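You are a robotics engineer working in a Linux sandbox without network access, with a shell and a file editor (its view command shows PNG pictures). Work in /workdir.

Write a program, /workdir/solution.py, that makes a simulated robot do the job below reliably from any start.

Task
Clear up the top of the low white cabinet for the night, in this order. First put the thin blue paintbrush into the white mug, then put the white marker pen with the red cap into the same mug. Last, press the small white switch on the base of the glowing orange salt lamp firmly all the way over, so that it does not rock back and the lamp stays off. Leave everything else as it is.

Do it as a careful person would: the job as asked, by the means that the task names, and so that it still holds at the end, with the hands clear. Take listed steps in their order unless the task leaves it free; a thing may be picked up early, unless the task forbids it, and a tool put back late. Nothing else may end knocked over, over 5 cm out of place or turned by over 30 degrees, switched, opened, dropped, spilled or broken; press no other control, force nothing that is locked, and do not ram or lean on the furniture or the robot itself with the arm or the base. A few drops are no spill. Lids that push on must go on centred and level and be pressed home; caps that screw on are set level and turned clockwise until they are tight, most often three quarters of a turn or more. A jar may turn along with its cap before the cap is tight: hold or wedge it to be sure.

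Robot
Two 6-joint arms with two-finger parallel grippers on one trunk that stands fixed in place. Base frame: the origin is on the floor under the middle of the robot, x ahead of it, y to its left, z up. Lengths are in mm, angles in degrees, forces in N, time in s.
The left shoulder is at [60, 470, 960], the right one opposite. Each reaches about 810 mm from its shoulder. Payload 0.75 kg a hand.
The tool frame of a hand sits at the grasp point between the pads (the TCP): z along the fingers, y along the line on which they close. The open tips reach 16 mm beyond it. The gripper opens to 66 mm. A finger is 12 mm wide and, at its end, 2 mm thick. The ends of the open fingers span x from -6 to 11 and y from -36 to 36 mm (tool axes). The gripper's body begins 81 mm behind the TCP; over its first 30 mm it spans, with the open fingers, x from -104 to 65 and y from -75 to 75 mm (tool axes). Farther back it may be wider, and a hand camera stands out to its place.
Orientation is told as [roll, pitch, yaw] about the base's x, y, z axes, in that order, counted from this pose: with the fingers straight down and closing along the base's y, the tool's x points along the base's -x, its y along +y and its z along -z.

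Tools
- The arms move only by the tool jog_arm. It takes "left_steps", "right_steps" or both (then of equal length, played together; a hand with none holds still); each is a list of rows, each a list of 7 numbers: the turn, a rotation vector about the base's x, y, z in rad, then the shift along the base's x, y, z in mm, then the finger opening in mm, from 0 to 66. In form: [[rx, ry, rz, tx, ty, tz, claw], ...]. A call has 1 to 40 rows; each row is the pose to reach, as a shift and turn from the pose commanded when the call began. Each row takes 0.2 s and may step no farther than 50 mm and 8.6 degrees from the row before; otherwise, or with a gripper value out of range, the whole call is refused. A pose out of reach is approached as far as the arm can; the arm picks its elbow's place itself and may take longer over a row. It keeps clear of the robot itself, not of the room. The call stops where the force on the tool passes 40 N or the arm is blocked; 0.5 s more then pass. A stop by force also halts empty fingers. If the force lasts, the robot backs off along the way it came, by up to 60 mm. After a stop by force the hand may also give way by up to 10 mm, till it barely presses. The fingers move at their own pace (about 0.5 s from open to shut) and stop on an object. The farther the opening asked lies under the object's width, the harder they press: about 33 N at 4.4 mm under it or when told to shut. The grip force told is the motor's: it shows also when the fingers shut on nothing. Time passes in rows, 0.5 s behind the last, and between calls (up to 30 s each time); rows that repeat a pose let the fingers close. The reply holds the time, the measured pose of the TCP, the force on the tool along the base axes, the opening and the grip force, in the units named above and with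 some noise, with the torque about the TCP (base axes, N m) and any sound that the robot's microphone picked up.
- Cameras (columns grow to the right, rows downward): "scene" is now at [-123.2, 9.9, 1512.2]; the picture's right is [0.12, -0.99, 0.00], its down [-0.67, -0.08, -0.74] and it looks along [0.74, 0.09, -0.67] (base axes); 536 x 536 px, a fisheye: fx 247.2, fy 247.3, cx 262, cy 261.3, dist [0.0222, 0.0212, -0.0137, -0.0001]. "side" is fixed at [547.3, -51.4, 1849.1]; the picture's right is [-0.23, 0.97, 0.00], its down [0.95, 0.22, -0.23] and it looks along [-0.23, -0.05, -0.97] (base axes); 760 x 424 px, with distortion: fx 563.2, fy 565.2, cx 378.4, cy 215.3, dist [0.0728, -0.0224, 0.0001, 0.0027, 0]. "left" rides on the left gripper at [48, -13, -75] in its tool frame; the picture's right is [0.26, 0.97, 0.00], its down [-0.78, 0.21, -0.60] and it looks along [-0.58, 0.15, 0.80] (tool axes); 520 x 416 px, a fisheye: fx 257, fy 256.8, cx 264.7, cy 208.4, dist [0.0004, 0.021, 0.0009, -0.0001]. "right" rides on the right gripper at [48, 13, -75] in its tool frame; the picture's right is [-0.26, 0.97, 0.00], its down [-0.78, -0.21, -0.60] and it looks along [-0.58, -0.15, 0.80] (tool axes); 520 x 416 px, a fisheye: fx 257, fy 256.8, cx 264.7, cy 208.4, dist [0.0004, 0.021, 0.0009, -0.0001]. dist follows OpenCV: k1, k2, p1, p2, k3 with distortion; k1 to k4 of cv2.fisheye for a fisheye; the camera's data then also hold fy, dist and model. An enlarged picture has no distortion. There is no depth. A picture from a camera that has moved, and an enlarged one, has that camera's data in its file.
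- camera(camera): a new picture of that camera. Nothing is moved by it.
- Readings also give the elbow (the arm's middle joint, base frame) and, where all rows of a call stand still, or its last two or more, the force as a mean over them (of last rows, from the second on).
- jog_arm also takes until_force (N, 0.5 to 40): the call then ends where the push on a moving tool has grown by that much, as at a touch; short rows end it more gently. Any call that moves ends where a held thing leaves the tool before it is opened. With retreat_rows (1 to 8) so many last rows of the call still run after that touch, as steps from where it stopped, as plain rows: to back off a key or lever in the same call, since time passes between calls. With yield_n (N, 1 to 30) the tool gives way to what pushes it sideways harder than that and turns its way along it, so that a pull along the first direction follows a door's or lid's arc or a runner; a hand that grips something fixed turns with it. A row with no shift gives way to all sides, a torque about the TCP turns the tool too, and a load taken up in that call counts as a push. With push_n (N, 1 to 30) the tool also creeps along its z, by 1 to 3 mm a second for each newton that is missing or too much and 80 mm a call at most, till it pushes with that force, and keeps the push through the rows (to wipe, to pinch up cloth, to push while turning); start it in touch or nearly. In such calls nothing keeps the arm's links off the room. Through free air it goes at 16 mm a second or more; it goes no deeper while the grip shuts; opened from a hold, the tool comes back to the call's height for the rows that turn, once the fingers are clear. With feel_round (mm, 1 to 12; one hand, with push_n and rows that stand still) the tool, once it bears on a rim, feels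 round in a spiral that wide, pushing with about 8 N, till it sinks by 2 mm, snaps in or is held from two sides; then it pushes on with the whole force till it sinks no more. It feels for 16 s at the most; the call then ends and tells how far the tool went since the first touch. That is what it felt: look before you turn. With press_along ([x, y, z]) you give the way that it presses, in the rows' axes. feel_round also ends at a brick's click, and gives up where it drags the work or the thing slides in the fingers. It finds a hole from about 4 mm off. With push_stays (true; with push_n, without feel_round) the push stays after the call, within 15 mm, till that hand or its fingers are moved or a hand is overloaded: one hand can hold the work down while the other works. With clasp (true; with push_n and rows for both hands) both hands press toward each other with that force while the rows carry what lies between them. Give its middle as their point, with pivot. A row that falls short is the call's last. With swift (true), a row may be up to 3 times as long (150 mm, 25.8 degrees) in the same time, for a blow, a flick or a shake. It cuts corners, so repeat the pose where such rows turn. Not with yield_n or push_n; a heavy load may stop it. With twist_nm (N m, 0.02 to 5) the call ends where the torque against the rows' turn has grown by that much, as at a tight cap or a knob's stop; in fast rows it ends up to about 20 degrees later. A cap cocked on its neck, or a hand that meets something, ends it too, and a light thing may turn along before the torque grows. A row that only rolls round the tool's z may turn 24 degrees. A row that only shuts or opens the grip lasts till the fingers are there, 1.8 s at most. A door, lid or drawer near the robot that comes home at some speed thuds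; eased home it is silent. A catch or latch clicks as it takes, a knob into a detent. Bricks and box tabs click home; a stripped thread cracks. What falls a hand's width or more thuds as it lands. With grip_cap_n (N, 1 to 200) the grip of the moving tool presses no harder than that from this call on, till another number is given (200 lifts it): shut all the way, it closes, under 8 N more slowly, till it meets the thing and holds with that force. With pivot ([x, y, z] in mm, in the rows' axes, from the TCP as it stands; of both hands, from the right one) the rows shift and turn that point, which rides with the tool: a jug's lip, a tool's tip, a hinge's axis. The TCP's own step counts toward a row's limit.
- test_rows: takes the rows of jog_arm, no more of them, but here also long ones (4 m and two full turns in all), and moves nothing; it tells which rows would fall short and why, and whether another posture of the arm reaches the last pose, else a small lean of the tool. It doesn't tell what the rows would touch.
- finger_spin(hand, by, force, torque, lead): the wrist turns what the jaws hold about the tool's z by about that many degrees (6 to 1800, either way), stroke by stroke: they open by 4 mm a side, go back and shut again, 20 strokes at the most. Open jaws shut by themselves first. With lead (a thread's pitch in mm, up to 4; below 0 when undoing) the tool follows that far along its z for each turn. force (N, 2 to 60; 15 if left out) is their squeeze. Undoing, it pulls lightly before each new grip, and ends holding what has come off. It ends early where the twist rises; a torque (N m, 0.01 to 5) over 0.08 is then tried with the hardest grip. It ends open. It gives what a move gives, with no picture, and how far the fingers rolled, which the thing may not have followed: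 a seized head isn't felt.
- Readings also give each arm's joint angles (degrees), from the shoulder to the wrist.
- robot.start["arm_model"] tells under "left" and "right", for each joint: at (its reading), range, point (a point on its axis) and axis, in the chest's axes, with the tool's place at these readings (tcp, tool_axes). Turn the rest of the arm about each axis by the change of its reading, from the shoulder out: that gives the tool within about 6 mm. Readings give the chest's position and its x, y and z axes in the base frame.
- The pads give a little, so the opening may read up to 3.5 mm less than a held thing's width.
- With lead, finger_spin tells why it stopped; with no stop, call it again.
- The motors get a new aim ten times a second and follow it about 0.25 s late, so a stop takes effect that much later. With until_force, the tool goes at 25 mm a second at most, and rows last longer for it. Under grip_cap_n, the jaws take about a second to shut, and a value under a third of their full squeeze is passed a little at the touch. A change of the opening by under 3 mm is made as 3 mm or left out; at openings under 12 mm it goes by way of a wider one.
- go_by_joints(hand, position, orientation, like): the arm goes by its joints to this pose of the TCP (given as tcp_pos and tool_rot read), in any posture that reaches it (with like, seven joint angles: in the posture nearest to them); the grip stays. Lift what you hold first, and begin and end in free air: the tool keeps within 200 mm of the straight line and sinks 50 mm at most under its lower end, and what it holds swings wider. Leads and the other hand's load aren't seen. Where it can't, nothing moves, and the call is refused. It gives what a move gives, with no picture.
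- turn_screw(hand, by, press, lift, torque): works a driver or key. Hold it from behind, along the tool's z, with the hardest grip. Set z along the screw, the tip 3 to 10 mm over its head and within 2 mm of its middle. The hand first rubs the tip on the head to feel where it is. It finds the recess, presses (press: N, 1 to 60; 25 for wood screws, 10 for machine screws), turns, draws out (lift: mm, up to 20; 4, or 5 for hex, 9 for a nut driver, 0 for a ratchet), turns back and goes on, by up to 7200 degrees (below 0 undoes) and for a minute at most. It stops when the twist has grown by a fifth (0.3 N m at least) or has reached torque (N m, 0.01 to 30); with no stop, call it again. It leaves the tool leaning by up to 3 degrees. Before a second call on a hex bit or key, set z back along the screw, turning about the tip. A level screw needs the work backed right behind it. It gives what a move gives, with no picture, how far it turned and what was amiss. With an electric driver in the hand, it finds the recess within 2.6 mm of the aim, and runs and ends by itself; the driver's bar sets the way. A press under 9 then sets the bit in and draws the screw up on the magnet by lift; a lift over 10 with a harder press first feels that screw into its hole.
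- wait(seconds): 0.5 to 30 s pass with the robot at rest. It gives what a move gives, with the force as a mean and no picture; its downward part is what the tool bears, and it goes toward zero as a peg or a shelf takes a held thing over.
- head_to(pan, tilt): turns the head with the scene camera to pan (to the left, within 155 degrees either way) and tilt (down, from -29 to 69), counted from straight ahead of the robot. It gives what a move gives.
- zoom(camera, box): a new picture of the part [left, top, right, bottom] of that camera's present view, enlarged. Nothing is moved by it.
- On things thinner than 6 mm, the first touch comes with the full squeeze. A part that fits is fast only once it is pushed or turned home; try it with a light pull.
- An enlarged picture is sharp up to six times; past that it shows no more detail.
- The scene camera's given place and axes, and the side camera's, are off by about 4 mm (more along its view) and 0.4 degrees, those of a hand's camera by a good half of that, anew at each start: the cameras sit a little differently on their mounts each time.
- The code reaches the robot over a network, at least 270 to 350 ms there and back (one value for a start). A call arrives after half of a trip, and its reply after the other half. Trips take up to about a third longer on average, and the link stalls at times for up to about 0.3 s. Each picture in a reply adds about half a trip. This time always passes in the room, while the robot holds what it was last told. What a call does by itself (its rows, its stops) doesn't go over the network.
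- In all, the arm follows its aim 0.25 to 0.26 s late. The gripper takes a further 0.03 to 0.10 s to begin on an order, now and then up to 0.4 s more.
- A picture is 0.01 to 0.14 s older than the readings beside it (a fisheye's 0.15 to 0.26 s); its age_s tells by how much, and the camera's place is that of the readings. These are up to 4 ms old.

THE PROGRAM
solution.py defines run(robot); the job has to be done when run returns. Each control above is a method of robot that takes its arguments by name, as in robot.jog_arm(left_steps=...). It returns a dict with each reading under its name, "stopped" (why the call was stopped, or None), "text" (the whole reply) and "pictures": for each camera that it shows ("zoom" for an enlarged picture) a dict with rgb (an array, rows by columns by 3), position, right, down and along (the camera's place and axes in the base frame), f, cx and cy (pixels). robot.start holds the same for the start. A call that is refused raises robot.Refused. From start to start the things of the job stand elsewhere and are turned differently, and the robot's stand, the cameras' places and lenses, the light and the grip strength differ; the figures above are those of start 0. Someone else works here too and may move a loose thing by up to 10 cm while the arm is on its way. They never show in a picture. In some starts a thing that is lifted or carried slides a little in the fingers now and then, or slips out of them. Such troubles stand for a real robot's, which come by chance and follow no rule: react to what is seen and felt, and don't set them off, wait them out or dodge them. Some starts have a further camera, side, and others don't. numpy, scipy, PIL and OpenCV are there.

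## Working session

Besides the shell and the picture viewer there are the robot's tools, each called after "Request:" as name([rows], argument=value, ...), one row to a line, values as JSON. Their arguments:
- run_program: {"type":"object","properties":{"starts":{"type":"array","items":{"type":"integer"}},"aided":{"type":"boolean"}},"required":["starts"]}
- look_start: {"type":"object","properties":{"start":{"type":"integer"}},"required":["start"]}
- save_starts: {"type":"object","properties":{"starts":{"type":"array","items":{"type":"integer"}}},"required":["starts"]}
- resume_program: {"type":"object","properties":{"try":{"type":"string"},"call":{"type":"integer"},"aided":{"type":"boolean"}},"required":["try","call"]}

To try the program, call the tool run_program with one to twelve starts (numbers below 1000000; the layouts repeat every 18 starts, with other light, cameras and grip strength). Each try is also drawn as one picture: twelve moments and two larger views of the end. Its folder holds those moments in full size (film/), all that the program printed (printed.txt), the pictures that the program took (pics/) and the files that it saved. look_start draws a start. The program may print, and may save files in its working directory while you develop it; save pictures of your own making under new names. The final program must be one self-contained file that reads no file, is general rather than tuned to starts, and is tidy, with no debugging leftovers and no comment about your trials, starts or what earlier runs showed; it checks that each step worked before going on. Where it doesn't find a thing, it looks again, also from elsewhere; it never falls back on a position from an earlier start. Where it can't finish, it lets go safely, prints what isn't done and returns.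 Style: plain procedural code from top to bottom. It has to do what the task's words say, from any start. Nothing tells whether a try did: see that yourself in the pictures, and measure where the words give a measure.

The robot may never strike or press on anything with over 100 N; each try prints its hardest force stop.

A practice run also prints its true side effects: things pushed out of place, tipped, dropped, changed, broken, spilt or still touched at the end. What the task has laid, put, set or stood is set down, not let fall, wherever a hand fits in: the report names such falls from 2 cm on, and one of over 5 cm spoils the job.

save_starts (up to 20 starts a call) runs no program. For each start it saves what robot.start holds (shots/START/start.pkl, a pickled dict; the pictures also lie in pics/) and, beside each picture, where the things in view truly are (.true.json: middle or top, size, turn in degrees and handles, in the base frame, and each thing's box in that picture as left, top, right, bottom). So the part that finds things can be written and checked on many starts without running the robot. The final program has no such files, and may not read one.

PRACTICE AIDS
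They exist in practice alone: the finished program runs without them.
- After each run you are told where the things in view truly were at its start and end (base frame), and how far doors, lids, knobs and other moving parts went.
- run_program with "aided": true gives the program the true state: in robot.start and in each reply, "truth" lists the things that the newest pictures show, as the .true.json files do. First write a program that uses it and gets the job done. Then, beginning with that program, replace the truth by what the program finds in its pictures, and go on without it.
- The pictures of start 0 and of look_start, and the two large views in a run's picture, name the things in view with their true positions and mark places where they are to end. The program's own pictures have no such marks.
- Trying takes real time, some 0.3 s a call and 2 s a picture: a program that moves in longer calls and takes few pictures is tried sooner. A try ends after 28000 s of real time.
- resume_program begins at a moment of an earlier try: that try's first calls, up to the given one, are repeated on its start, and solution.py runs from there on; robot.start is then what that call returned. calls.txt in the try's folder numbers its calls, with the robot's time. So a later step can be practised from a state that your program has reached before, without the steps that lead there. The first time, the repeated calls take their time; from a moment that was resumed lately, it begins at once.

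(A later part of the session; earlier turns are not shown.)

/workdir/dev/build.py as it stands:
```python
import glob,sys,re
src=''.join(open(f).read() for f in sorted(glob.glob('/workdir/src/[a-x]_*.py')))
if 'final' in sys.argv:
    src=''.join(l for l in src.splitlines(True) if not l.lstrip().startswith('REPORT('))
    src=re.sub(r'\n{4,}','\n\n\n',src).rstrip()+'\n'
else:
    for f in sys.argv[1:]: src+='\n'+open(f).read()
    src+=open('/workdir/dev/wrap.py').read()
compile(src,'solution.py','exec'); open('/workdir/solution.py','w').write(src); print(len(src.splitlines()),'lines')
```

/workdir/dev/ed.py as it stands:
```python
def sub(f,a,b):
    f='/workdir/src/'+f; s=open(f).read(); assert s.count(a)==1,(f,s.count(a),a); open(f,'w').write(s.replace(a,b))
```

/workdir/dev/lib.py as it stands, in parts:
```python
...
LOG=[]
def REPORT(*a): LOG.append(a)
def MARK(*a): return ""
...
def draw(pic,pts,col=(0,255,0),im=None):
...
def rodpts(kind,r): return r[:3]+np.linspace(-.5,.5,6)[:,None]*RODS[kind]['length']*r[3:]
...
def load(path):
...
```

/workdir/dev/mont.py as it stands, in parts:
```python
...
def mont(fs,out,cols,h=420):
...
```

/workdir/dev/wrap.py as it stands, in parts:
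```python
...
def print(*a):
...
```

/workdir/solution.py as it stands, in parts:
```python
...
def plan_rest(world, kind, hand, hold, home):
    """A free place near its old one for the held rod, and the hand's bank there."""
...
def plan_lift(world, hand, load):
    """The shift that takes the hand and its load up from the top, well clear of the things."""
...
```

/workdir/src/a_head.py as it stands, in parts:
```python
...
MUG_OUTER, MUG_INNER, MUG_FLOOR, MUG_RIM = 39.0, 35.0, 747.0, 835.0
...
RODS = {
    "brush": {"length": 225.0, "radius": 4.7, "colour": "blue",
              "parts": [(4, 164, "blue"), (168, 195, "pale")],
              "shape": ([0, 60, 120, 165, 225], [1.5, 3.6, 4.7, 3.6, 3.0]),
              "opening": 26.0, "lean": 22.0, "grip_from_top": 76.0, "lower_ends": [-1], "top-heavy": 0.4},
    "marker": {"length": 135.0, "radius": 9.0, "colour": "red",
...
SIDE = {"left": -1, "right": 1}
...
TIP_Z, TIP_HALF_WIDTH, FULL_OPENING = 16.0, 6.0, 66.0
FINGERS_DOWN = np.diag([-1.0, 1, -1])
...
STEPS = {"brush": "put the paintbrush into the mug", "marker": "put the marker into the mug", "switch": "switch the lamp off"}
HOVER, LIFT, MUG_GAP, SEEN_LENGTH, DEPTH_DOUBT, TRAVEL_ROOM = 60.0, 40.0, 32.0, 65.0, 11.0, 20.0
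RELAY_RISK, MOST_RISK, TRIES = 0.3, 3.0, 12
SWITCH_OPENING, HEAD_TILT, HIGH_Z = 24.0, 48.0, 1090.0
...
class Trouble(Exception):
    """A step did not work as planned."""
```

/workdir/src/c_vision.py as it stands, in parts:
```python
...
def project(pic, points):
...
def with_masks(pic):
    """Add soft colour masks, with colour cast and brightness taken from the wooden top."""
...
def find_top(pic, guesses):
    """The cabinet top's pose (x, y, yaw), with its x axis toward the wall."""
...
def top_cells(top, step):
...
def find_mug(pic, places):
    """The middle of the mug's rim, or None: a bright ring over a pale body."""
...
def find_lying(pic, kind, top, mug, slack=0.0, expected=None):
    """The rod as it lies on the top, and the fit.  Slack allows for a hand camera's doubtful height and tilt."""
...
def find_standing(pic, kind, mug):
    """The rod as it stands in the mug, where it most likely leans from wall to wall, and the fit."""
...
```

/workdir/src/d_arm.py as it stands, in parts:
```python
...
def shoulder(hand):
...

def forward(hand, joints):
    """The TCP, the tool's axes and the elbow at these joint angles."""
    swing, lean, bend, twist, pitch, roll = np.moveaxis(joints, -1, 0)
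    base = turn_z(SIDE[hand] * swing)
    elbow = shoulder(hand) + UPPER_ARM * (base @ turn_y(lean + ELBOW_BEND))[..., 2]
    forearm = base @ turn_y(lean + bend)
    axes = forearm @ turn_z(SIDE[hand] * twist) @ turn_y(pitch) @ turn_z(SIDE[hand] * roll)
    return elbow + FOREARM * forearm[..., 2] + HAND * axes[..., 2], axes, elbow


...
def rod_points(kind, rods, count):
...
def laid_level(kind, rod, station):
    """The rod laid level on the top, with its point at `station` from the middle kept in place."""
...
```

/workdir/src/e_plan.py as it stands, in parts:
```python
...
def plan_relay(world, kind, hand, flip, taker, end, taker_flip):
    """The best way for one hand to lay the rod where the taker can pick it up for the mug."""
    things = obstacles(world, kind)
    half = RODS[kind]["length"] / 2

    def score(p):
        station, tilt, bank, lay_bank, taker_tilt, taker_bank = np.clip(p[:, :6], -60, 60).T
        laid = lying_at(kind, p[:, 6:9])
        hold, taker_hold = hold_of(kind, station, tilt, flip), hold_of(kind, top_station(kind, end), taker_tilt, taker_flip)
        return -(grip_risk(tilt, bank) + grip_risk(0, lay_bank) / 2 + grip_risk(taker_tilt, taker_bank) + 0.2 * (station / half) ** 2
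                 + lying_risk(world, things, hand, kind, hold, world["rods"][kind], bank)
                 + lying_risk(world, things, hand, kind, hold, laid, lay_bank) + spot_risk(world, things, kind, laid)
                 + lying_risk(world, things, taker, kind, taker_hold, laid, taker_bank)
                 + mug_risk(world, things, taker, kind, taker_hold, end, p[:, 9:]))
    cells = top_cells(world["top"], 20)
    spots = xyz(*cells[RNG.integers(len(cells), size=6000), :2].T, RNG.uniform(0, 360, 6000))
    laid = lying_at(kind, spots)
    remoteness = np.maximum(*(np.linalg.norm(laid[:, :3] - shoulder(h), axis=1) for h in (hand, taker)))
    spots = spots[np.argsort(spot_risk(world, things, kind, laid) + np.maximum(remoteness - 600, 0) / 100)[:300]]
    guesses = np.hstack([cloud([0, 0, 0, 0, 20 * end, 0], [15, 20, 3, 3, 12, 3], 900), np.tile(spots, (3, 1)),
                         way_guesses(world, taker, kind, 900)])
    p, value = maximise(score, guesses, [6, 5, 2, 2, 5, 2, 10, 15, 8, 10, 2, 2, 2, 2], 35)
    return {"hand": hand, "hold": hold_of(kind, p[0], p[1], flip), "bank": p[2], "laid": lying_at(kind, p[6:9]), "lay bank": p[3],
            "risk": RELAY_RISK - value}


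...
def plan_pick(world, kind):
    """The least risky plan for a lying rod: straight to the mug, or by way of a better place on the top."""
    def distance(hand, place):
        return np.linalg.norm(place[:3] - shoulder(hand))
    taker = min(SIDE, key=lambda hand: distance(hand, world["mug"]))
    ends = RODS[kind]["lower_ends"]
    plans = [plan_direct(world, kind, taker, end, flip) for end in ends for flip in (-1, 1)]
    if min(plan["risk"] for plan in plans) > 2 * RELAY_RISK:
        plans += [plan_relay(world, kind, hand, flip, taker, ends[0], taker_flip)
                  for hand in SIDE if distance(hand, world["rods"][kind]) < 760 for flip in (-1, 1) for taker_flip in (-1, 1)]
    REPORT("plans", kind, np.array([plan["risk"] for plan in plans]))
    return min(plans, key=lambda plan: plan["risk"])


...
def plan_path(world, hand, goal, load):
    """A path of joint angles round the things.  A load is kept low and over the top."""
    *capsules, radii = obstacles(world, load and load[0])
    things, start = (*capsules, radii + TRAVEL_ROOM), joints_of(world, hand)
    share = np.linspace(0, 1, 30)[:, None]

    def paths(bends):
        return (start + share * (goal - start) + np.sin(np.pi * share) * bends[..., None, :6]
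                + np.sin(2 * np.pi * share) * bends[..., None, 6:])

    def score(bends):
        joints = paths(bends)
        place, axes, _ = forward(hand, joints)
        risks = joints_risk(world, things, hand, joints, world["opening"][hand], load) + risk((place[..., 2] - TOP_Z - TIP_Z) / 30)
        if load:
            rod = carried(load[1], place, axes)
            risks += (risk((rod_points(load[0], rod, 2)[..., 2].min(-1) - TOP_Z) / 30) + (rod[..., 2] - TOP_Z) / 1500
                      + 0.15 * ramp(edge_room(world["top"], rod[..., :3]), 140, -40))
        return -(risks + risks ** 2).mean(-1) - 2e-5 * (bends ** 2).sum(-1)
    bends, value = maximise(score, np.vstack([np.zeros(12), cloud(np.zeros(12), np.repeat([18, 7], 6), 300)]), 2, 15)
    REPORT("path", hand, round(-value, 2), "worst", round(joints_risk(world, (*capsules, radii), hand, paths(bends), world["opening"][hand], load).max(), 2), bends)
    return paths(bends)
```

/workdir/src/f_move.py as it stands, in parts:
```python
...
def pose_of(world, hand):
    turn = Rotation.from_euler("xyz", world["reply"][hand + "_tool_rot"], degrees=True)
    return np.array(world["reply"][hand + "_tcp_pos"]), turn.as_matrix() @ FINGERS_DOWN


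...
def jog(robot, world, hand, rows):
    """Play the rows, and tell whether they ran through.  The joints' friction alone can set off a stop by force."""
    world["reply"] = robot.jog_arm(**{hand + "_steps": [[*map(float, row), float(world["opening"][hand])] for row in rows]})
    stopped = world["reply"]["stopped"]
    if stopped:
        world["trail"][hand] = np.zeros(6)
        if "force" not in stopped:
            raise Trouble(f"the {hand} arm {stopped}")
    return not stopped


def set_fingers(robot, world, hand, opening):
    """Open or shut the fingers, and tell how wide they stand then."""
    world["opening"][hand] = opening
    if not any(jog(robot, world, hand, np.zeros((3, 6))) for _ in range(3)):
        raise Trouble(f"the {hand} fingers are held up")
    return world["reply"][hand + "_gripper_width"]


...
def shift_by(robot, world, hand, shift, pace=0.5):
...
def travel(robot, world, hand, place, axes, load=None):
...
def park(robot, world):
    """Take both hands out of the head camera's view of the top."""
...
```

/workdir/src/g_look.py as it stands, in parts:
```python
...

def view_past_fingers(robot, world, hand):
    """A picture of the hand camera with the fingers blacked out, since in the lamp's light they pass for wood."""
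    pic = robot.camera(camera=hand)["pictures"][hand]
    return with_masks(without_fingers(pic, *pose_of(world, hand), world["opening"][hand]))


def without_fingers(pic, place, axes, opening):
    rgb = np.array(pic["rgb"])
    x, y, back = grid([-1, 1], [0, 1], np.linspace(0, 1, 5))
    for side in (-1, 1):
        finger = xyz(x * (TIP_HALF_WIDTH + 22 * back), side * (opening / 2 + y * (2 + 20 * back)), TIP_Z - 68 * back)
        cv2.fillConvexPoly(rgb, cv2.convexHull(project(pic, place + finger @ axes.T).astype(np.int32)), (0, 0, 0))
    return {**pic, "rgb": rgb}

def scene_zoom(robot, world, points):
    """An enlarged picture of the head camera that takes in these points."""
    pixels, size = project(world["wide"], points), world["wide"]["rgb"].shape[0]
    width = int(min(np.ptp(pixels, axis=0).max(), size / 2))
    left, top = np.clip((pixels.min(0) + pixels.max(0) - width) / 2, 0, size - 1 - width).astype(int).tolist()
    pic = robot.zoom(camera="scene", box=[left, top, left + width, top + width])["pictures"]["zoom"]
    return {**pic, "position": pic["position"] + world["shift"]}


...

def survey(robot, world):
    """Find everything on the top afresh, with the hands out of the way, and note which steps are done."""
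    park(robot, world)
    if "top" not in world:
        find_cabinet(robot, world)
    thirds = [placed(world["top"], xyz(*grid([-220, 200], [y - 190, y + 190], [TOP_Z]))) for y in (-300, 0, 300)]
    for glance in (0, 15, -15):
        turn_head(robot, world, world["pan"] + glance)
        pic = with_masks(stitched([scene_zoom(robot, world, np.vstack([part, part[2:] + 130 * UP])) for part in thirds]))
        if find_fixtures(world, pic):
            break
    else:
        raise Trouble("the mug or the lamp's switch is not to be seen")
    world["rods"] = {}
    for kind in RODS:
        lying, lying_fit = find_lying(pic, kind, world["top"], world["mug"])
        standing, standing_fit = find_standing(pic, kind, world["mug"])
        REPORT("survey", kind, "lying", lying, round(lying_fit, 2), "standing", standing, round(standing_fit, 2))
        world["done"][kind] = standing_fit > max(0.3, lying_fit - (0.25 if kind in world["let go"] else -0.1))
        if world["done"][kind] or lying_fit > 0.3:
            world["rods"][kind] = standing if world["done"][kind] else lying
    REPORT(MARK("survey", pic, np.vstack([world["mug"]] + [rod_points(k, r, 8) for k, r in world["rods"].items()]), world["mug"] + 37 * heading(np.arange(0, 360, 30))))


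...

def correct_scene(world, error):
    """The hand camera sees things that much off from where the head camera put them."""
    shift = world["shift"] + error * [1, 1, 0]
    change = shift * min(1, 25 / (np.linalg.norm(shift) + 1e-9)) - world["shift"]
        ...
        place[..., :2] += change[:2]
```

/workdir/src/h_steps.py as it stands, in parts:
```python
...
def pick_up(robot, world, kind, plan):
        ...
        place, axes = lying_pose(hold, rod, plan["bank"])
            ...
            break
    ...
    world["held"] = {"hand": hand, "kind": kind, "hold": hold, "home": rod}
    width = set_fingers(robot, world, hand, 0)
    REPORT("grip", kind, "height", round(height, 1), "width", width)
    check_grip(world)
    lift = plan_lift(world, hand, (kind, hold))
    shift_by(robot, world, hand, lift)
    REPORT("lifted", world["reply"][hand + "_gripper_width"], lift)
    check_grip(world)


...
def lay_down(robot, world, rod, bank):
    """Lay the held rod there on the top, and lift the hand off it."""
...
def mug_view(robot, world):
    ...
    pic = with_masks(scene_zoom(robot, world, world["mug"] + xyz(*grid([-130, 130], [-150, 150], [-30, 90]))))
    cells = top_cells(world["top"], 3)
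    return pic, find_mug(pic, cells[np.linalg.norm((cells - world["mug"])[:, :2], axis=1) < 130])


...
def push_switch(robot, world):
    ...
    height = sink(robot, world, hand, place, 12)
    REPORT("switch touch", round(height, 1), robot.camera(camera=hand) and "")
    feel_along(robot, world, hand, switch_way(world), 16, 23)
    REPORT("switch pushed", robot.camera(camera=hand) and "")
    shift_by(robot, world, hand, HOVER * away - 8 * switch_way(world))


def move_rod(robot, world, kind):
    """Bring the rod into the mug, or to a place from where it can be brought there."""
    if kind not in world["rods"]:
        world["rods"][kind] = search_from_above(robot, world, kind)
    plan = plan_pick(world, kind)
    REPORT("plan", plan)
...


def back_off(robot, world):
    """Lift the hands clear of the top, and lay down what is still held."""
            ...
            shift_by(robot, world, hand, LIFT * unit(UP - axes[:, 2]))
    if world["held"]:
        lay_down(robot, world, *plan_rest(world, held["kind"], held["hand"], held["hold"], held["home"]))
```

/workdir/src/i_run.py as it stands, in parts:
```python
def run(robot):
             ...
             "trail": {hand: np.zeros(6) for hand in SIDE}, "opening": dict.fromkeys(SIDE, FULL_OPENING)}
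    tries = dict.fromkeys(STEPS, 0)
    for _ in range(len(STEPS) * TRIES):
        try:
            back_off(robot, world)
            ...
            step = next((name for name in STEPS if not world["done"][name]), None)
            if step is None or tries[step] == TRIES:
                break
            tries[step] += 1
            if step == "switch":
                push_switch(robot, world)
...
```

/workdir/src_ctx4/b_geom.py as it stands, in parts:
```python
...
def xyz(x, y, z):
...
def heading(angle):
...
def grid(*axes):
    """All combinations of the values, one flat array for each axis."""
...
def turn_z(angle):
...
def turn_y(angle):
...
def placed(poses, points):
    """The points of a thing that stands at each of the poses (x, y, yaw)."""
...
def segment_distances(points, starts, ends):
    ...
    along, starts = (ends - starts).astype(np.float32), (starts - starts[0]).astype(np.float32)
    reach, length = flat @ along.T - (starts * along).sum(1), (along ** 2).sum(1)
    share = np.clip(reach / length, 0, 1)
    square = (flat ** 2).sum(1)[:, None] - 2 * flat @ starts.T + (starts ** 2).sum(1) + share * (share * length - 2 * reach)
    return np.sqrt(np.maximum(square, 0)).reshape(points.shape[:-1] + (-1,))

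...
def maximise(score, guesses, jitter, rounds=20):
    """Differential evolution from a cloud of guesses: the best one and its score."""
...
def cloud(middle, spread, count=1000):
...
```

```bash
cd /workdir && python3 - <<'E'
import sys
sys.path.insert(0,'dev')
from ed import sub
sub('g_look.py','''def survey(robot, world):
''','''def find_rod(world, pic, kind, slack=0.0):
    """The fit, the rod, and whether it stands in the mug.  One that was let go in the mug is most likely still there."""
    lying, lying_fit = find_lying(pic, kind, world["top"], world["mug"], slack)
    standing, standing_fit = find_standing(pic, kind, world["mug"])
    REPORT("survey", kind, "lying", lying, round(lying_fit, 2), "standing", standing, round(standing_fit, 2))
    if standing_fit > max(0.35, lying_fit + (-0.25 if kind in world["let go"] else 0.1)):
        return standing_fit, standing, True
    return lying_fit, lying, False


def find_mug_again(world, pic):
    cells = top_cells(world["top"], 3)
    return find_mug(pic, cells[np.linalg.norm((cells - world["mug"])[:, :2], axis=1) < 130])


def search_from_above(robot, world, kind):
    """Look with the hand cameras for a rod that the head camera doesn't show: the rod, and whether it is in the mug."""
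    for hand in sorted(SIDE, key=lambda hand: np.linalg.norm(world["mug"] - shoulder(hand))):
        rows, columns, _ = robot.start["pictures"][hand]["rgb"].shape
        for x, y in ((450, 400), (340, 150)):
            travel(robot, world, hand, xyz(x, -y * SIDE[hand], HIGH_Z), FINGERS_DOWN)
            sightings = []
            for left, top in zip(*grid([0.02, 0.38], [0.02, 0.38])):
                box = np.multiply([left, top, left + 0.6, top + 0.6], [columns, rows] * 2).astype(int).tolist()
                pic = with_masks(robot.zoom(camera=hand, box=box)["pictures"]["zoom"])
                mug = find_mug_again(world, pic)
                if mug is not None:
                    pic["position"] = pic["position"] + world["mug"] - mug
                sightings.append(find_rod(world, pic, kind, slack=1.0))
            fit, rod, in_mug = max(sightings, key=lambda sighting: sighting[0])
            REPORT("search", hand, rod, in_mug, [round(s[0], 2) for s in sightings])
            if fit > 0.45:
                park(robot, world)
                return rod if in_mug else laid_level(kind, rod, 0), in_mug
        park(robot, world)
    raise Trouble(f"the {kind} is not to be seen")


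def survey(robot, world):
''')
s=open('src/g_look.py').read()
a=s.index('''    world["rods"] = {}
    for kind in RODS:
        lying, lying_fit'''); b=s.index('def correct_scene')
s=s[:a]+'''    world["rods"] = {}
    for kind in RODS:
        fit, rod, in_mug = find_rod(world, pic, kind)
        world["rods"][kind], world["done"][kind] = (rod, in_mug) if fit > 0.3 else search_from_above(robot, world, kind)
    REPORT(MARK("survey", pic, np.vstack([world["mug"]] + [rod_points(k, r, 8) for k, r in world["rods"].items()]), world["mug"] + 37 * heading(np.arange(0, 360, 30))))


'''+s[b:]
open('src/g_look.py','w').write(s)
sub('h_steps.py','''    cells = top_cells(world["top"], 3)
    return pic, find_mug(pic, cells[np.linalg.norm((cells - world["mug"])[:, :2], axis=1) < 130])
''','''    return pic, find_mug_again(world, pic)
''')
sub('i_run.py','''    if kind not in world["rods"]:
        world["rods"][kind] = search_from_above(robot, world, kind)
''','') if 'search_from_above' in open('src/i_run.py').read() else sub('h_steps.py','''    if kind not in world["rods"]:
        world["rods"][kind] = search_from_above(robot, world, kind)
''','')
E
cat > dev/t21.py <<'E'
exec(open('/workdir/dev/lib.py').read())
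d='/workdir/runs/020_start59'
pics=sorted(glob.glob(d+'/pics/*_zoom.png'))
sv=with_masks(pickle.load(open(d+'/m093_survey.pkl','rb')))
top=find_top(sv,cloud([630,0,0],[30,30,3],1000)); mug=find_mug(sv,top_cells(top,3)); print(top,mug)
world={'top':top,'mug':mug,'let go':{'brush'}}
ims=[]
n=0
for f in pics:
    p=load(f)
    if p['position'][2]>1400: continue
    n+=1
    if n>16: break
    p=with_masks(p); LOG.clear(); t=time.time()
    m=find_mug_again(world,p)
    if m is not None: p['position']=p['position']+mug-m
    out=[find_rod(world,p,k,1.0) for k in RODS]
    print(f[-12:],p['position'],None if m is None else m-mug,[(round(o[0],2),o[2]) for o in out],out[0][1],round(time.time()-t,1),[l[1] for l in LOG if l[0]=='mug fit'])
    if n>8:
        im=draw(p,mug+37*heading(np.arange(0,360,30)),(255,0,255))
        for k,o in zip(RODS,out):
            if o[1] is not None and o[0]>0.3: draw(p,rodpts(k,o[1]),im=im)
        cv2.imwrite(f'/tmp/s{n}.png',im); ims.append(f'/tmp/s{n}.png')
os.system('python3 dev/mont.py /tmp/m.png 4 300 '+' '.join(ims))
E
python3 dev/t21.py
```

```text
[632.1   4.    0.3] [ 560.8 -414.7  835. ]
115_zoom.png [ 409.6  385.4 1159.3] None [(0.0, False), (np.float64(0.38), False)] None 0.6 []
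116_zoom.png [ 409.6  385.3 1159.4] None [(0.0, False), (0.0, False)] None 0.5 []
117_zoom.png [ 409.7  385.3 1159.5] None [(0.0, False), (0.0, False)] None 0.5 []
119_zoom.png [ 409.7  385.3 1159.6] None [(0.0, False), (0.0, False)] None 0.5 []
121_zoom.png [ 292.7  135.2 1164.2] None [(0.0, False), (np.float64(0.64), False)] None 0.6 [np.float32(0.45)]
122_zoom.png [ 292.5  135.  1165. ] None [(0.0, False), (0.0, False)] None 0.5 [np.float32(0.29)]
123_zoom.png [ 292.4  135.  1165.2] None [(0.0, False), (0.0, False)] None 0.5 []
124_zoom.png [ 292.4  135.  1165.4] None [(0.0, False), (0.0, False)] None 0.5 []
128_zoom.png [ 411.8 -382.  1156.8] [-3.8 -2.9  0. ] [(np.float64(0.6), True), (0.0, False)] [ 525.9 -394.4  847.4   -0.4    0.2    0.9] 0.7 [np.float32(0.75)]
129_zoom.png [ 411.6 -379.9 1157. ] [-3.5 -4.9  0. ] [(np.float64(0.47), True), (0.0, False)] [ 526.6 -393.6  846.4   -0.4    0.2    0.9] 0.7 [np.float32(0.66)]
130_zoom.png [ 411.7 -379.9 1157.1] [-3.6 -4.9  0. ] [(np.float64(0.62), True), (np.float64(0.68), False)] [ 526.7 -393.4  846.3   -0.4    0.2    0.9] 0.8 [np.float32(0.72)]
131_zoom.png [ 411.6 -380.  1157.2] [-3.4 -4.7  0. ] [(np.float64(0.6), True), (0.0, False)] [ 527.8 -394.3  845.5   -0.4    0.2    0.9] 0.7 [np.float32(0.74)]
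134_zoom.png [ 291.2 -134.7 1162.9] None [(0.0, False), (np.float64(0.41), False)] None 0.6 [np.float32(0.47)]
135_zoom.png [ 291.  -134.2 1163.1] None [(0.0, False), (np.float64(0.52), False)] None 0.6 [np.float32(0.37)]
136_zoom.png [ 291.2 -134.1 1163.2] None [(0.0, False), (np.float64(0.37), False)] None 0.6 []
137_zoom.png [ 291.2 -134.1 1163.3] None [(0.0, False), (np.float64(0.56), False)] None 0.6 []
```

View /tmp/m.png

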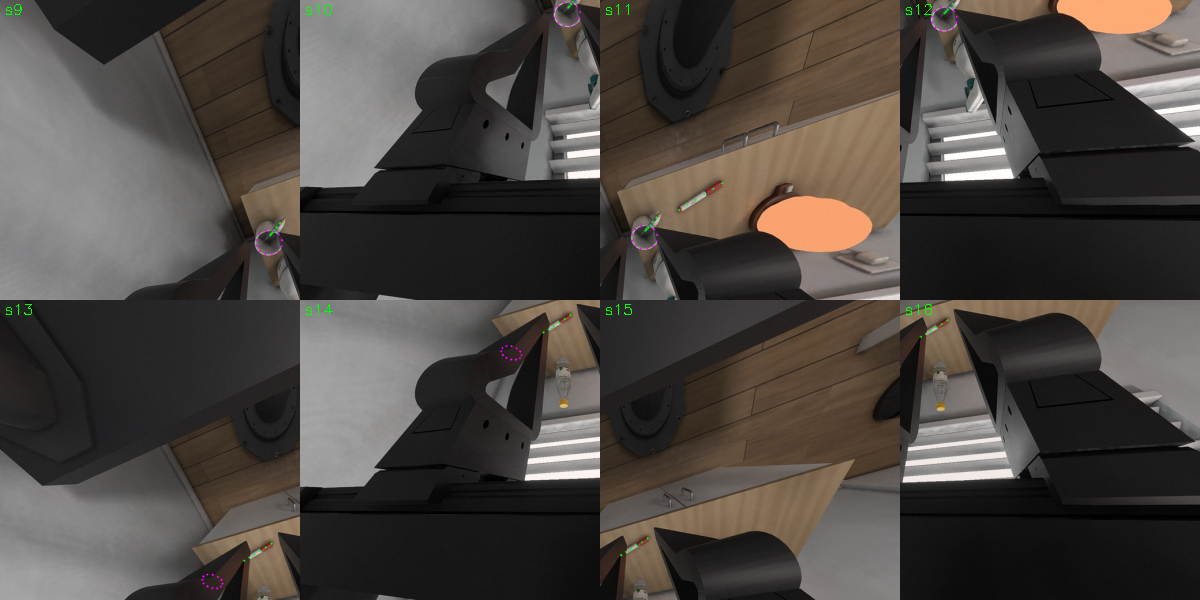

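```bash
cd /workdir && python3 - <<'E'
import sys
sys.path.insert(0,'dev')
from ed import sub
s=open('src/g_look.py').read()
a=s.index('def search_from_above'); b=s.index('def survey')
s=s[:a]+'''def search_from_above(robot, world, kind):
    """Look with the hand cameras for a rod that the head camera doesn't show: the rod, and whether it is in the mug."""
    for spot in (world["mug"], *placed(world["top"], xyz(0, [-220, 220], MUG_RIM))):
        hand = nearest_hand(spot)
        x, y, _ = spot - shoulder(hand)
        axes = turn_z(np.degrees(np.arctan2(y, x))) @ turn_y((380 - np.hypot(x, y)) / 8) @ FINGERS_DOWN
        travel(robot, world, hand, spot - 280 * axes[:, 2], axes)
        pic = view_past_fingers(robot, world, hand)
        park(robot, world)
        mug = find_mug_again(world, pic)
        if mug is not None:
            pic["position"] = pic["position"] + world["mug"] - mug
        fit, rod, in_mug = find_rod(world, pic, kind, slack=1.0)
        REPORT("search", hand, rod, in_mug, round(fit, 2), MARK("search", pic, world["mug"] + 37 * heading(np.arange(0, 360, 30)), *([] if rod is None else [rod_points(kind, rod, 8)])))
        if fit > 0.4:
            return rod if in_mug else laid_level(kind, rod, 0), in_mug
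    raise Trouble(f"the {kind} is not to be seen")


'''+s[b:]
a=s.index('def view_past_fingers'); b=s.index('def scene_zoom')
s=s[:a]+'''def view_past_fingers(robot, world, hand):
    """A picture of the hand camera with the fingers blacked out, since in the lamp's light they pass for wood."""
    pic = robot.camera(camera=hand)["pictures"][hand]
    rgb, (place, axes) = np.array(pic["rgb"]), pose_of(world, hand)
    x, y, back = grid([-1, 1], [0, 1], np.linspace(0, 1, 5))
    for side in (-1, 1):
        finger = xyz(x * (TIP_HALF_WIDTH + 22 * back), side * (world["opening"][hand] / 2 + y * (2 + 20 * back)), TIP_Z - 68 * back)
        cv2.fillConvexPoly(rgb, cv2.convexHull(project(pic, place + finger @ axes.T).astype(np.int32)), (0, 0, 0))
    return with_masks({**pic, "rgb": rgb})


'''+s[b:]
open('src/g_look.py','w').write(s)
sub('d_arm.py','''def forward(hand, joints):''','''def reach(hand, place):
    return np.linalg.norm(place[..., :3] - shoulder(hand), axis=-1)


def nearest_hand(place):
    return min(SIDE, key=lambda hand: reach(hand, place))


def forward(hand, joints):''')
sub('e_plan.py','''    def distance(hand, place):
        return np.linalg.norm(place[:3] - shoulder(hand))
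    taker = min(SIDE, key=lambda hand: distance(hand, world["mug"]))
    ends = RODS[kind]["lower_ends"]
''','''    taker, ends = nearest_hand(world["mug"]), RODS[kind]["lower_ends"]
''')
sub('e_plan.py','if distance(hand, world["rods"][kind]) < 760','if reach(hand, world["rods"][kind]) < 760')
sub('e_plan.py','np.maximum(*(np.linalg.norm(laid[:, :3] - shoulder(h), axis=1) for h in (hand, taker)))','np.maximum(reach(hand, laid), reach(taker, laid))')
sub('b_geom.py','''    reach, length = flat @ along.T - (starts * along).sum(1), (along ** 2).sum(1)
    share = np.clip(reach / length, 0, 1)
    square = (flat ** 2).sum(1)[:, None] - 2 * flat @ starts.T + (starts ** 2).sum(1) + share * (share * length - 2 * reach)''','''    ahead, length = flat @ along.T - (starts * along).sum(1), (along ** 2).sum(1)
    share = np.clip(ahead / length, 0, 1)
    square = (flat ** 2).sum(1)[:, None] - 2 * flat @ starts.T + (starts ** 2).sum(1) + share * (share * length - 2 * ahead)''')
E
python3 dev/build.py
```

```text
1309 lines
```

Request:
resume_program(try="020_start59", call=88, aided=true)

```text
start 59: the program ran to its end; ended at 304 s after 103 calls; force stops 0; side effects: none; picture: runs/021_start59/film.png
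truly, at the start (base frame, mm): art brush middle [513.0, 300.0, 745.0], turned -93.0 degrees; mug middle [552.0, -398.0, 787.0], turned 129.0 degrees; marker pen middle [522.0, -222.0, 749.0], turned 108.0 degrees; lamp switch middle [570.0, 25.0, 764.0], slid to 5.0 (shut -5.0, open 5.0)
truly, at the end (base frame, mm): art brush middle [533.0, -395.0, 839.0], turned 152.0 degrees; mug middle [552.0, -398.0, 787.0], turned 129.0 degrees; marker pen middle [572.0, -422.0, 809.0], turned 8.0 degrees; lamp switch middle [570.0, 15.0, 764.0], slid to -5.0 (shut -5.0, open 5.0)
truly, parts that move: lamp switch slides from -5 (shut) to 5 (open) mm: 5 at the start, -5 to 5 on the way, -5 at the end; left cabinet door turns from 0 (shut) to 105 (open) degrees: 0 at the start, 0 to 0 on the way, 0 at the end; right cabinet door turns from 0 (shut) to 105 (open) degrees: 0 at the start, 0 to 0 on the way, 0 at the end; spray bottle trigger turns from 0 (shut) to 20 (open) degrees: -0 at the start, -0 to -0 on the way, -0 at the end
Done: put the paintbrush into the mug.
Done: put the marker into the mug.
Done: switch the lamp off.
calls 103 pics 25 sim 304 s real 130 s
```

```bash
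cd /workdir && grep "survey\|search\|path\|way" runs/021_start59/log.txt | cut -c1-200; python3 dev/mont.py /tmp/m.png 3 416 runs/021_start59/m*_search.png
```

```text
[7 p5 146s] survey brush lying None 0.0 standing [ 592.4  -422.23  840.75    0.46   -0.31    0.83] 0.11
[7 p5 146s] path right 0.0 worst 0.03 [ 1.12  1.04 -0.75 -0.1  -6.14  0.75 -0.11 -0.4   0.55  0.9  -3.88 -0.39]
[9 p6 153s] path right 0.0 worst 0.02 [-0.78 -0.52  0.6  -1.18 -4.54 -0.43  0.14 -0.47  0.65  0.69  3.72 -0.98]
[10 p6 158s] survey brush lying [ 560.02 -429.66  744.81   -0.29    0.96   -0.  ] 0.16 standing [ 535.01 -389.62  846.07   -0.44    0.17    0.88] 0.71
[10 p6 158s] search right [ 535.01 -389.62  846.07   -0.44    0.17    0.88] True 0.71 
[10 p6 158s] survey marker lying [ 526.43 -219.52  749.     -0.3     0.95    0.  ] 0.76 standing [ 590.68 -409.53  810.1    -0.29   -0.2    -0.93] 0.29
[11 p6 161s] path right 0.0 worst 0.03 [ 0.87 -0.41  0.77  0.18 -4.87 -0.16  0.15 -0.2   0.41  0.94 -4.75 -0.04]
[31 p8 189s] way [ 31.4    4.37  -5.11  -7.94 -14.43] 0.46
[31 p8 189s] path right 0.16 worst 0.01 [  8.77   1.57 -14.75 -14.91  -3.36  -6.51  -1.25  -2.92   6.5    3.67  -5.21  -0.29]
[60 p11 227s] path right 0.02 worst 0.02 [-0.91 -4.62 -1.92  1.93 -5.76 -0.99 -1.31 -6.18 -7.25  5.97  1.88  0.25]
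[66 p15 238s] survey brush lying None 0.0 standing [ 535.32 -412.17  835.73   -0.59    0.17    0.79] 0.16
[66 p15 238s] path right 0.01 worst 0.04 [-1.41 -0.66 -0.08 -0.23 -6.33  0.78 -0.36  0.61  1.19 -0.11 -4.01  0.86]
[68 p16 244s] path right 0.0 worst 0.02 [ 0.65  0.44 -0.04  0.66 -4.71 -0.21 -1.25 -0.38  0.98  0.23  3.62 -0.15]
[69 p16 248s] survey brush lying [ 431.58 -288.45  744.7     0.25    0.97   -0.  ] -0.0 standing [ 534.76 -400.8   846.63   -0.45    0.13    0.89] 0.67
[69 p16 248s] search right [ 534.76 -400.8   846.63   -0.45    0.13    0.89] True 0.67 
[69 p16 248s] survey marker lying [ 682.38 -477.83  749.      0.93   -0.38   -0.  ] 0.37 standing [ 581.09 -428.23  805.59    0.5    -0.03    0.87] 0.58
[70 p16 251s] path right 0.01 worst 0.03 [ 2.75 -0.93  2.    1.27 -2.3   1.09 -4.91  0.28 -3.63 -0.63 -2.72  0.04]
[94 p20 283s] path right 0.01 worst 0.03 [ 3.5  -0.25  0.4   1.51  0.47  0.05  4.24 -1.    1.96  1.94  2.34  0.2 ]
[100 p24 292s] survey brush lying None 0.0 standing [ 535.67 -403.26  835.74   -0.58    0.19    0.79] 0.16
[100 p24 292s] path right 0.01 worst 0.04 [-0.64 -1.28  0.65 -0.37 -6.21 -0.12 -0.54 -0.45  0.09 -0.31 -3.93 -1.11]
[102 p25 299s] path right 0.0 worst 0.02 [-0.33  0.4   1.44 -0.86 -4.29 -0.08 -1.33  0.81  0.05  0.85  3.47 -0.23]
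[103 p25 304s] survey brush lying [ 558.2  -433.19  744.69   -0.16    0.99    0.  ] 0.15 standing [ 534.31 -392.72  846.89   -0.44    0.14    0.89] 0.7
[103 p25 304s] search right [ 534.31 -392.72  846.89   -0.44    0.14    0.89] True 0.7 
[103 p25 304s] survey marker lying [ 680.89 -468.98  749.      0.93   -0.36   -0.  ] 0.39 standing [ 582.01 -426.54  805.76    0.47    0.14    0.87] 0.57
```

View /tmp/m.png

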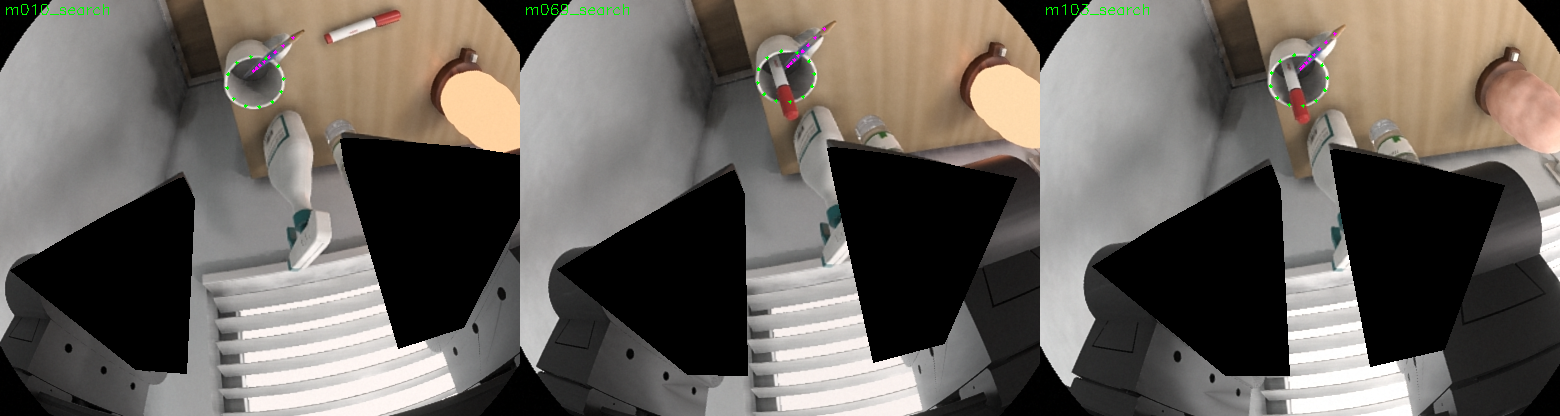

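```bash
cd /workdir && python3 dev/mont.py /tmp/m.png 2 520 runs/020_start59/m068_held.png runs/020_start59/m085_inmug_brush.png; grep -h "in mug" runs/019*/log.txt runs/020*/log.txt | awk '{print $6}' | sort -n | tr '\n' ' '; sed -n 57,76p runs/020_start59/log.txt | cut -c1-220
```

```text
-12.3 -11.0 -10.6 -9.5 -5.8 -5.4 -4.4 -3.8 -3.6 -3.0 -1.9 -1.2 -0.6 -0.2 -0.2 0.7 0.9 1.2 1.8 1.8 1.9 2.0 2.3 2.3 2.5 2.5 2.7 2.8 3.6 3.7 4.2 4.2 4.3 4.3 4.4 4.8 5.0 5.1 5.2 5.7 6.4 6.6 8.1 8.2 10.7 19.6 22.3 66.3 [48 p12 86s]     truth [('art brush', [483.0, 30.0, 745.0], -90.0, None), ('mug', [552.0, -398.0, 787.0], 129.0, None), ('marker pen', [522.0, -222.0, 749.0], 108.0, None), ('lamp switch', [570.0, 25.0, 764.0], None, 5.0
[48 p12 86s] look brush [480.2   28.16 742.23   0.04  -1.     0.01] 0.76
[48 p12 86s]   error [-4.06  5.16  0.  ] 0.6
[49 p12 88s]   move [-0.5   0.72 -0.64]
[50 p13 88s]     truth [('art brush', [483.0, 30.0, 745.0], -90.0, None), ('mug', [552.0, -398.0, 787.0], 129.0, None), ('marker pen', [522.0, -222.0, 749.0], 108.0, None), ('lamp switch', [570.0, 25.0, 764.0], None, 5.0
[50 p13 88s] look brush [480.24  27.81 742.32   0.04  -1.     0.01] 0.77
[50 p13 88s]   error [ 0.06 -0.35  0.  ] 0.0
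[52 p13 91s]   feel 12.1 6.4 [ 1.22  2.34 -0.07] [-2.0, -0.7, 4.8]
[53 p13 92s]   feel 9.3 2.8 [ 1.15  2.36 -0.08] [-2.9, -3.2, 4.2]
[54 p13 93s]   feel 4.9 4.4 [ 0.45  1.76 -0.07] [-8.6, -7.3, 4.1]
[55 p13 94s]   feel 2.8 2.1 [ 0.3   2.05 -0.08] [-6.6, -4.3, 5.7]
[56 p13 95s]   feel -0.8 3.6 [ 0.42  1.91 -0.07] [-6.7, -4.2, 5.8]
[57 p13 96s]   feel -2.4 1.6 [ 0.78  2.38 -0.09] [-3.9, -2.3, 4.5]
[58 p13 98s]   feel -4.5 2.1 [ 0.83  2.37 -0.09] [-5.2, -3.7, 6.6]
[59 p13 99s]   feel -4.6 0.1 [ 1.03  2.37 -0.08] [-12.8, -12.2, 9.5]
[60 p13 100s]   feel -4.6 0.0 [ 1.33  2.47 -0.08] [-10.0, -9.6, 11.7]
[62 p13 102s] grip brush height -4.6 width 8.1
[63 p13 104s] lifted 8.1 [ 0.  0. 40.]
[63 p13 104s] way [-45.39  18.34   0.04   0.81  -0.93] 0.11
[63 p13 104s] path right 0.17 worst 0.06 [-0.55 -2.7   2.04 -2.33  2.48  1.92 -6.12 -7.7   3.99 -5.03  1.77 -6.61]
```

View /tmp/m.png

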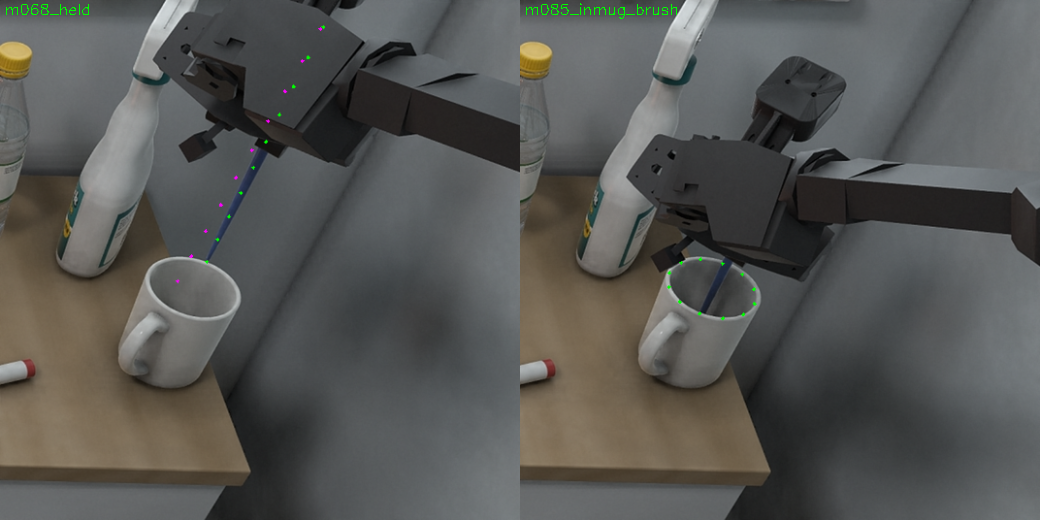

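```bash
cd /workdir && for d in runs/018* runs/019* runs/020*; do n=$(grep -c "switch plan" $d/log.txt); l=$(grep " switch \[" $d/log.txt | tail -1 | sed 's/.*switch \[//; s/\]//' | awk '{print $5"/"$6"/"int($3)}'); echo -n "$n:$l "; done; echo; grep -h "switch touch" runs/018*/log.txt runs/019*/log.txt runs/020*/log.txt | awk '{print $6}' | sort -n | tr '\n' ' '; echo; grep -h "grip " runs/019*/log.txt runs/020*/log.txt | awk '{print $7}' | sort -n | tr '\n' ' '; echo; for d in runs/019* runs/020*; do grep -c "survey marker" $d/log.txt; done | tr '\n' ' '
```

```text
1:4.99/0.95/180 1:5./0.93/180 1:4.99/0.93/182 1:4.99/0.96/180 1:5./0.97/179 1:5./0.95/180 1:5./0.94/184 1:4.95/0.97/180 1:5./0.96/180 1:4.97/0.94/183 0: 1:4.99/0.95/180 1:4.96/0.93/180 1:4.99/0.94/181 1:5./0.97/180 1:4.98/0.96/180 1:5./0.83/226 1:5./0.92/180 1:4.96/0.97/180 1:5./0.94/182 1:4.71/0.89/181 1:4.99/0.94/180 1:4.98/0.95/180 1:4.99/0.97/180 1:5./0.95/180 1:5./0.95/180 1:4.98/0.97/180 1:5./0.94/180 1:4.98/0.95/181 1:4.98/0.95/180 0:-4.68/0.94/179 1:4.99/0.93/180 1:5./0.96/180 1:4.98/0.96/180 1:5.01/0.82/226 1:5./0.92/180 
0.8 1.3 3.2 3.3 3.7 3.9 4.0 4.1 4.7 4.9 5.1 5.2 5.3 5.3 5.4 5.4 5.5 5.6 5.9 6.0 6.1 6.4 6.4 6.5 6.5 6.6 6.7 6.9 6.9 7.1 7.4 7.5 8.8 10.1 
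-4.6 -3.6 -3.6 -3.3 -3.1 -2.9 -2.7 -2.7 -2.7 -2.2 -2.1 -2.1 -2.0 -2.0 -2.0 -1.9 -1.9 -1.9 -1.8 -1.8 -1.5 -1.3 -1.2 -1.1 -1.0 -0.8 -0.7 -0.6 -0.6 -0.6 -0.6 -0.4 -0.3 -0.1 -0.1 0.0 0.1 0.1 0.2 0.3 0.3 0.4 0.4 0.4 0.4 0.5 0.6 0.7 0.7 0.8 0.9 1.0 1.1 1.3 1.5 1.7 1.9 2.0 2.0 2.0 2.2 2.2 2.4 2.5 2.5 2.5 2.6 2.8 2.9 2.9 3.0 3.0 3.3 3.4 3.6 4.1 4.9 5.3 5.3 7.1 
7 6 6 5 7 9 5 5 4 5 5 5 6 5 5 7 5 5 13 7 7 5 6 5 
```

```bash
cd /workdir && python3 - <<'E'
import sys
sys.path.insert(0,'dev')
from ed import sub
s=open('src/i_run.py').read(); print(s[:300])
sub('i_run.py','''    tries = dict.fromkeys(STEPS, 0)
    for _ in range(len(STEPS) * TRIES):
''','''    for _ in range(ROUNDS):
''')
sub('i_run.py','''            if step is None or tries[step] == TRIES:
                break
            tries[step] += 1
''','''            if step is None:
                break
''')
sub('a_head.py','RELAY_RISK, MOST_RISK, TRIES = 0.3, 3.0, 12','RELAY_RISK, MOST_RISK, ROUNDS = 0.3, 3.0, 24')
sub('f_move.py','''raise Trouble(f"the {hand} arm {stopped}")''','''raise Trouble(f"the {hand} arm's move ended early ({stopped})")''')
f='i_run.py' if 'def back_off' in s else 'h_steps.py'
sub(f,'''    if world["held"]:
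        lay_down(robot, world, *plan_rest(world, held["kind"], held["hand"], held["hold"], held["home"]))
''','''    if world["held"]:
        hand, kind, hold = held["hand"], held["kind"], held["hold"]
        shift_by(robot, world, hand, plan_lift(world, hand, (kind, hold)))
        lay_down(robot, world, *plan_rest(world, kind, hand, hold, held["home"]))
''')
sub('h_steps.py','''    REPORT("switch touch", round(height, 1), robot.camera(camera=hand) and "")
''','''    REPORT("switch touch", round(height, 1))
    if height > 16:
        raise Trouble("the fingers met something over the switch")
''')
sub('h_steps.py','''    REPORT("switch pushed", robot.camera(camera=hand) and "")
''','')
sub('h_steps.py','''    width = set_fingers(robot, world, hand, 0)
    REPORT("grip", kind, "height", round(height, 1), "width", width)
''','''    set_fingers(robot, world, hand, 0)
    REPORT("grip", kind, "height", round(height, 1), "width", world["reply"][hand + "_gripper_width"])
''')
sub('f_move.py','''    """Open or shut the fingers, and tell how wide they stand then."""
''','')
sub('f_move.py','''    return world["reply"][hand + "_gripper_width"]
''','')
sub('h_steps.py','''    lift = plan_lift(world, hand, (kind, hold))
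    shift_by(robot, world, hand, lift)
    REPORT("lifted", world["reply"][hand + "_gripper_width"], lift)
''','''    shift_by(robot, world, hand, plan_lift(world, hand, (kind, hold)))
    REPORT("lifted", world["reply"][hand + "_gripper_width"])
''')
E
cat > dev/lint.py <<'E'
import ast,collections,re
src=open('/workdir/solution.py').read(); t=ast.parse(src)
loads=collections.Counter(n.id for n in ast.walk(t) if isinstance(n,ast.Name) and isinstance(n.ctx,ast.Load))
for n in t.body:
    if isinstance(n,ast.FunctionDef):
        if not loads[n.name] and n.name!='run': print('unused function',n.name)
        l={x.id for x in ast.walk(n) if isinstance(x,ast.Name) and isinstance(x.ctx,ast.Load)}
        for x in ast.walk(n):
            if isinstance(x,ast.Name) and isinstance(x.ctx,ast.Store) and x.id not in l and x.id!='_': print('unused local',n.name,x.id)
            if isinstance(x,ast.arg) and x.arg not in l: print('unused arg',n.name,x.arg)
    if isinstance(n,ast.Assign):
        for x in ast.walk(n):
            if isinstance(x,ast.Name) and isinstance(x.ctx,ast.Store) and not loads[x.id]: print('unused const',x.id)
import builtins
defined={n.name for n in ast.walk(t) if isinstance(n,(ast.FunctionDef,ast.ClassDef))}|{n.id for n in ast.walk(t) if isinstance(n,ast.Name) and isinstance(n.ctx,ast.Store)}|{n.arg for n in ast.walk(t) if isinstance(n,ast.arg)}|set(dir(builtins))|{'np','cv2','Rotation','trouble'}
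print('undefined',set(loads)-defined)
for k,c in collections.Counter(re.findall(r'"([a-z][a-z _-]*)"',src)).items():
    if c==1 and len(k)<16: print(repr(k),end=' ')
print('\nlongest',sorted((len(l) for l in src.splitlines()),reverse=True)[:30])
E
python3 dev/build.py final && python3 dev/lint.py; python3 dev/build.py
```

```text
def run(robot):
    world = {"reply": robot.start, "shift": np.zeros(3), "held": None, "let go": set(), "done": dict.fromkeys(STEPS, False),
             "trail": {hand: np.zeros(6) for hand in SIDE}, "opening": dict.fromkeys(SIDE, FULL_OPENING)}
    tries = dict.fromkeys(STEPS, 0)
    for _ in rang
1230 lines
unused local plan_path value
undefined set()
'left' 'ij' 'down' 'along' 'dist' 'pale match' 'xyz' 'stopped' 'force' 'zoom' 'pan' 
longest [140, 139, 136, 133, 132, 131, 131, 131, 131, 130, 130, 130, 130, 129, 129, 129, 127, 127, 127, 126, 126, 125, 125, 124, 124, 124, 124, 124, 124, 124]
1307 lines
```

```bash
cd /workdir && python3 - <<'E'
import sys
sys.path.insert(0,'dev')
from ed import sub
sub('e_plan.py','    bends, value = maximise(score, np.vstack([np.zeros(12)','    bends, _ = maximise(score, np.vstack([np.zeros(12)')
sub('e_plan.py','REPORT("path", hand, round(-value, 2), "worst"','REPORT("path", hand, round(-_, 2), "worst"')
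E
python3 dev/build.py; cat dev/sum.py
```

```text
1307 lines
import sys,glob,re
"""sum.py PREFIX: unusual events of a batch"""
for d in sorted(glob.glob('/workdir/runs/'+sys.argv[1]+'*')):
    ev=[]; ins=[]; low=[]
    for l in open(d+'/log.txt'):
        n=l[1:].split()[0] if l[0]=='[' else ''
        if 'Trying again' in l: ev.append(n+':'+l.split('again: ')[1][:45].strip())
        elif 'TEXT' in l and re.search('stopped in|thud|reach',l): ev.append(n+':'+('FORCE' if 'force on' in l else 'SLIP' if 'left the tool' in l else 'THUD' if 'thud' in l else l[l.index('TEXT'):][:80].strip()))
        elif 'in mug' in l: ins.append(l.split('in mug ')[1].split()[0])
        elif ' path ' in l and float(l.split('worst ')[1].split()[0])>0.6: low.append(n+':worst'+l.split('worst ')[1].split()[0])
        elif 'plan {' in l and float(re.search(r"risk': (?:np.float64\()?([\d.]+)",l)[1])>1.3: low.append(n+':risk'+re.search(r"risk': (?:np.float64\()?([\d.]{4})",l)[1])
        elif ' look ' in l and float(l.split()[-1])<0.4: low.append(n+':look'+l.split()[-1])
        elif 'held expected' in l and float(l.split('fit ')[1].split()[0])<0.5: low.append(n+':held'+l.split('fit ')[1].split()[0])
        elif 'held errors' in l and abs(float(l.split('[')[2].split()[0]))>12: low.append(n+':pivot'+l.split('[')[2].split()[0])
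        elif '] grip ' in l and abs(float(l.split('height ')[1].split()[0]))>8: low.append(n+':grip'+l.split('height ')[1].strip())
        elif 'Traceback' in l: ev.append('CRASH')
    print(d[14:],ins,*ev,'|',*low)
```

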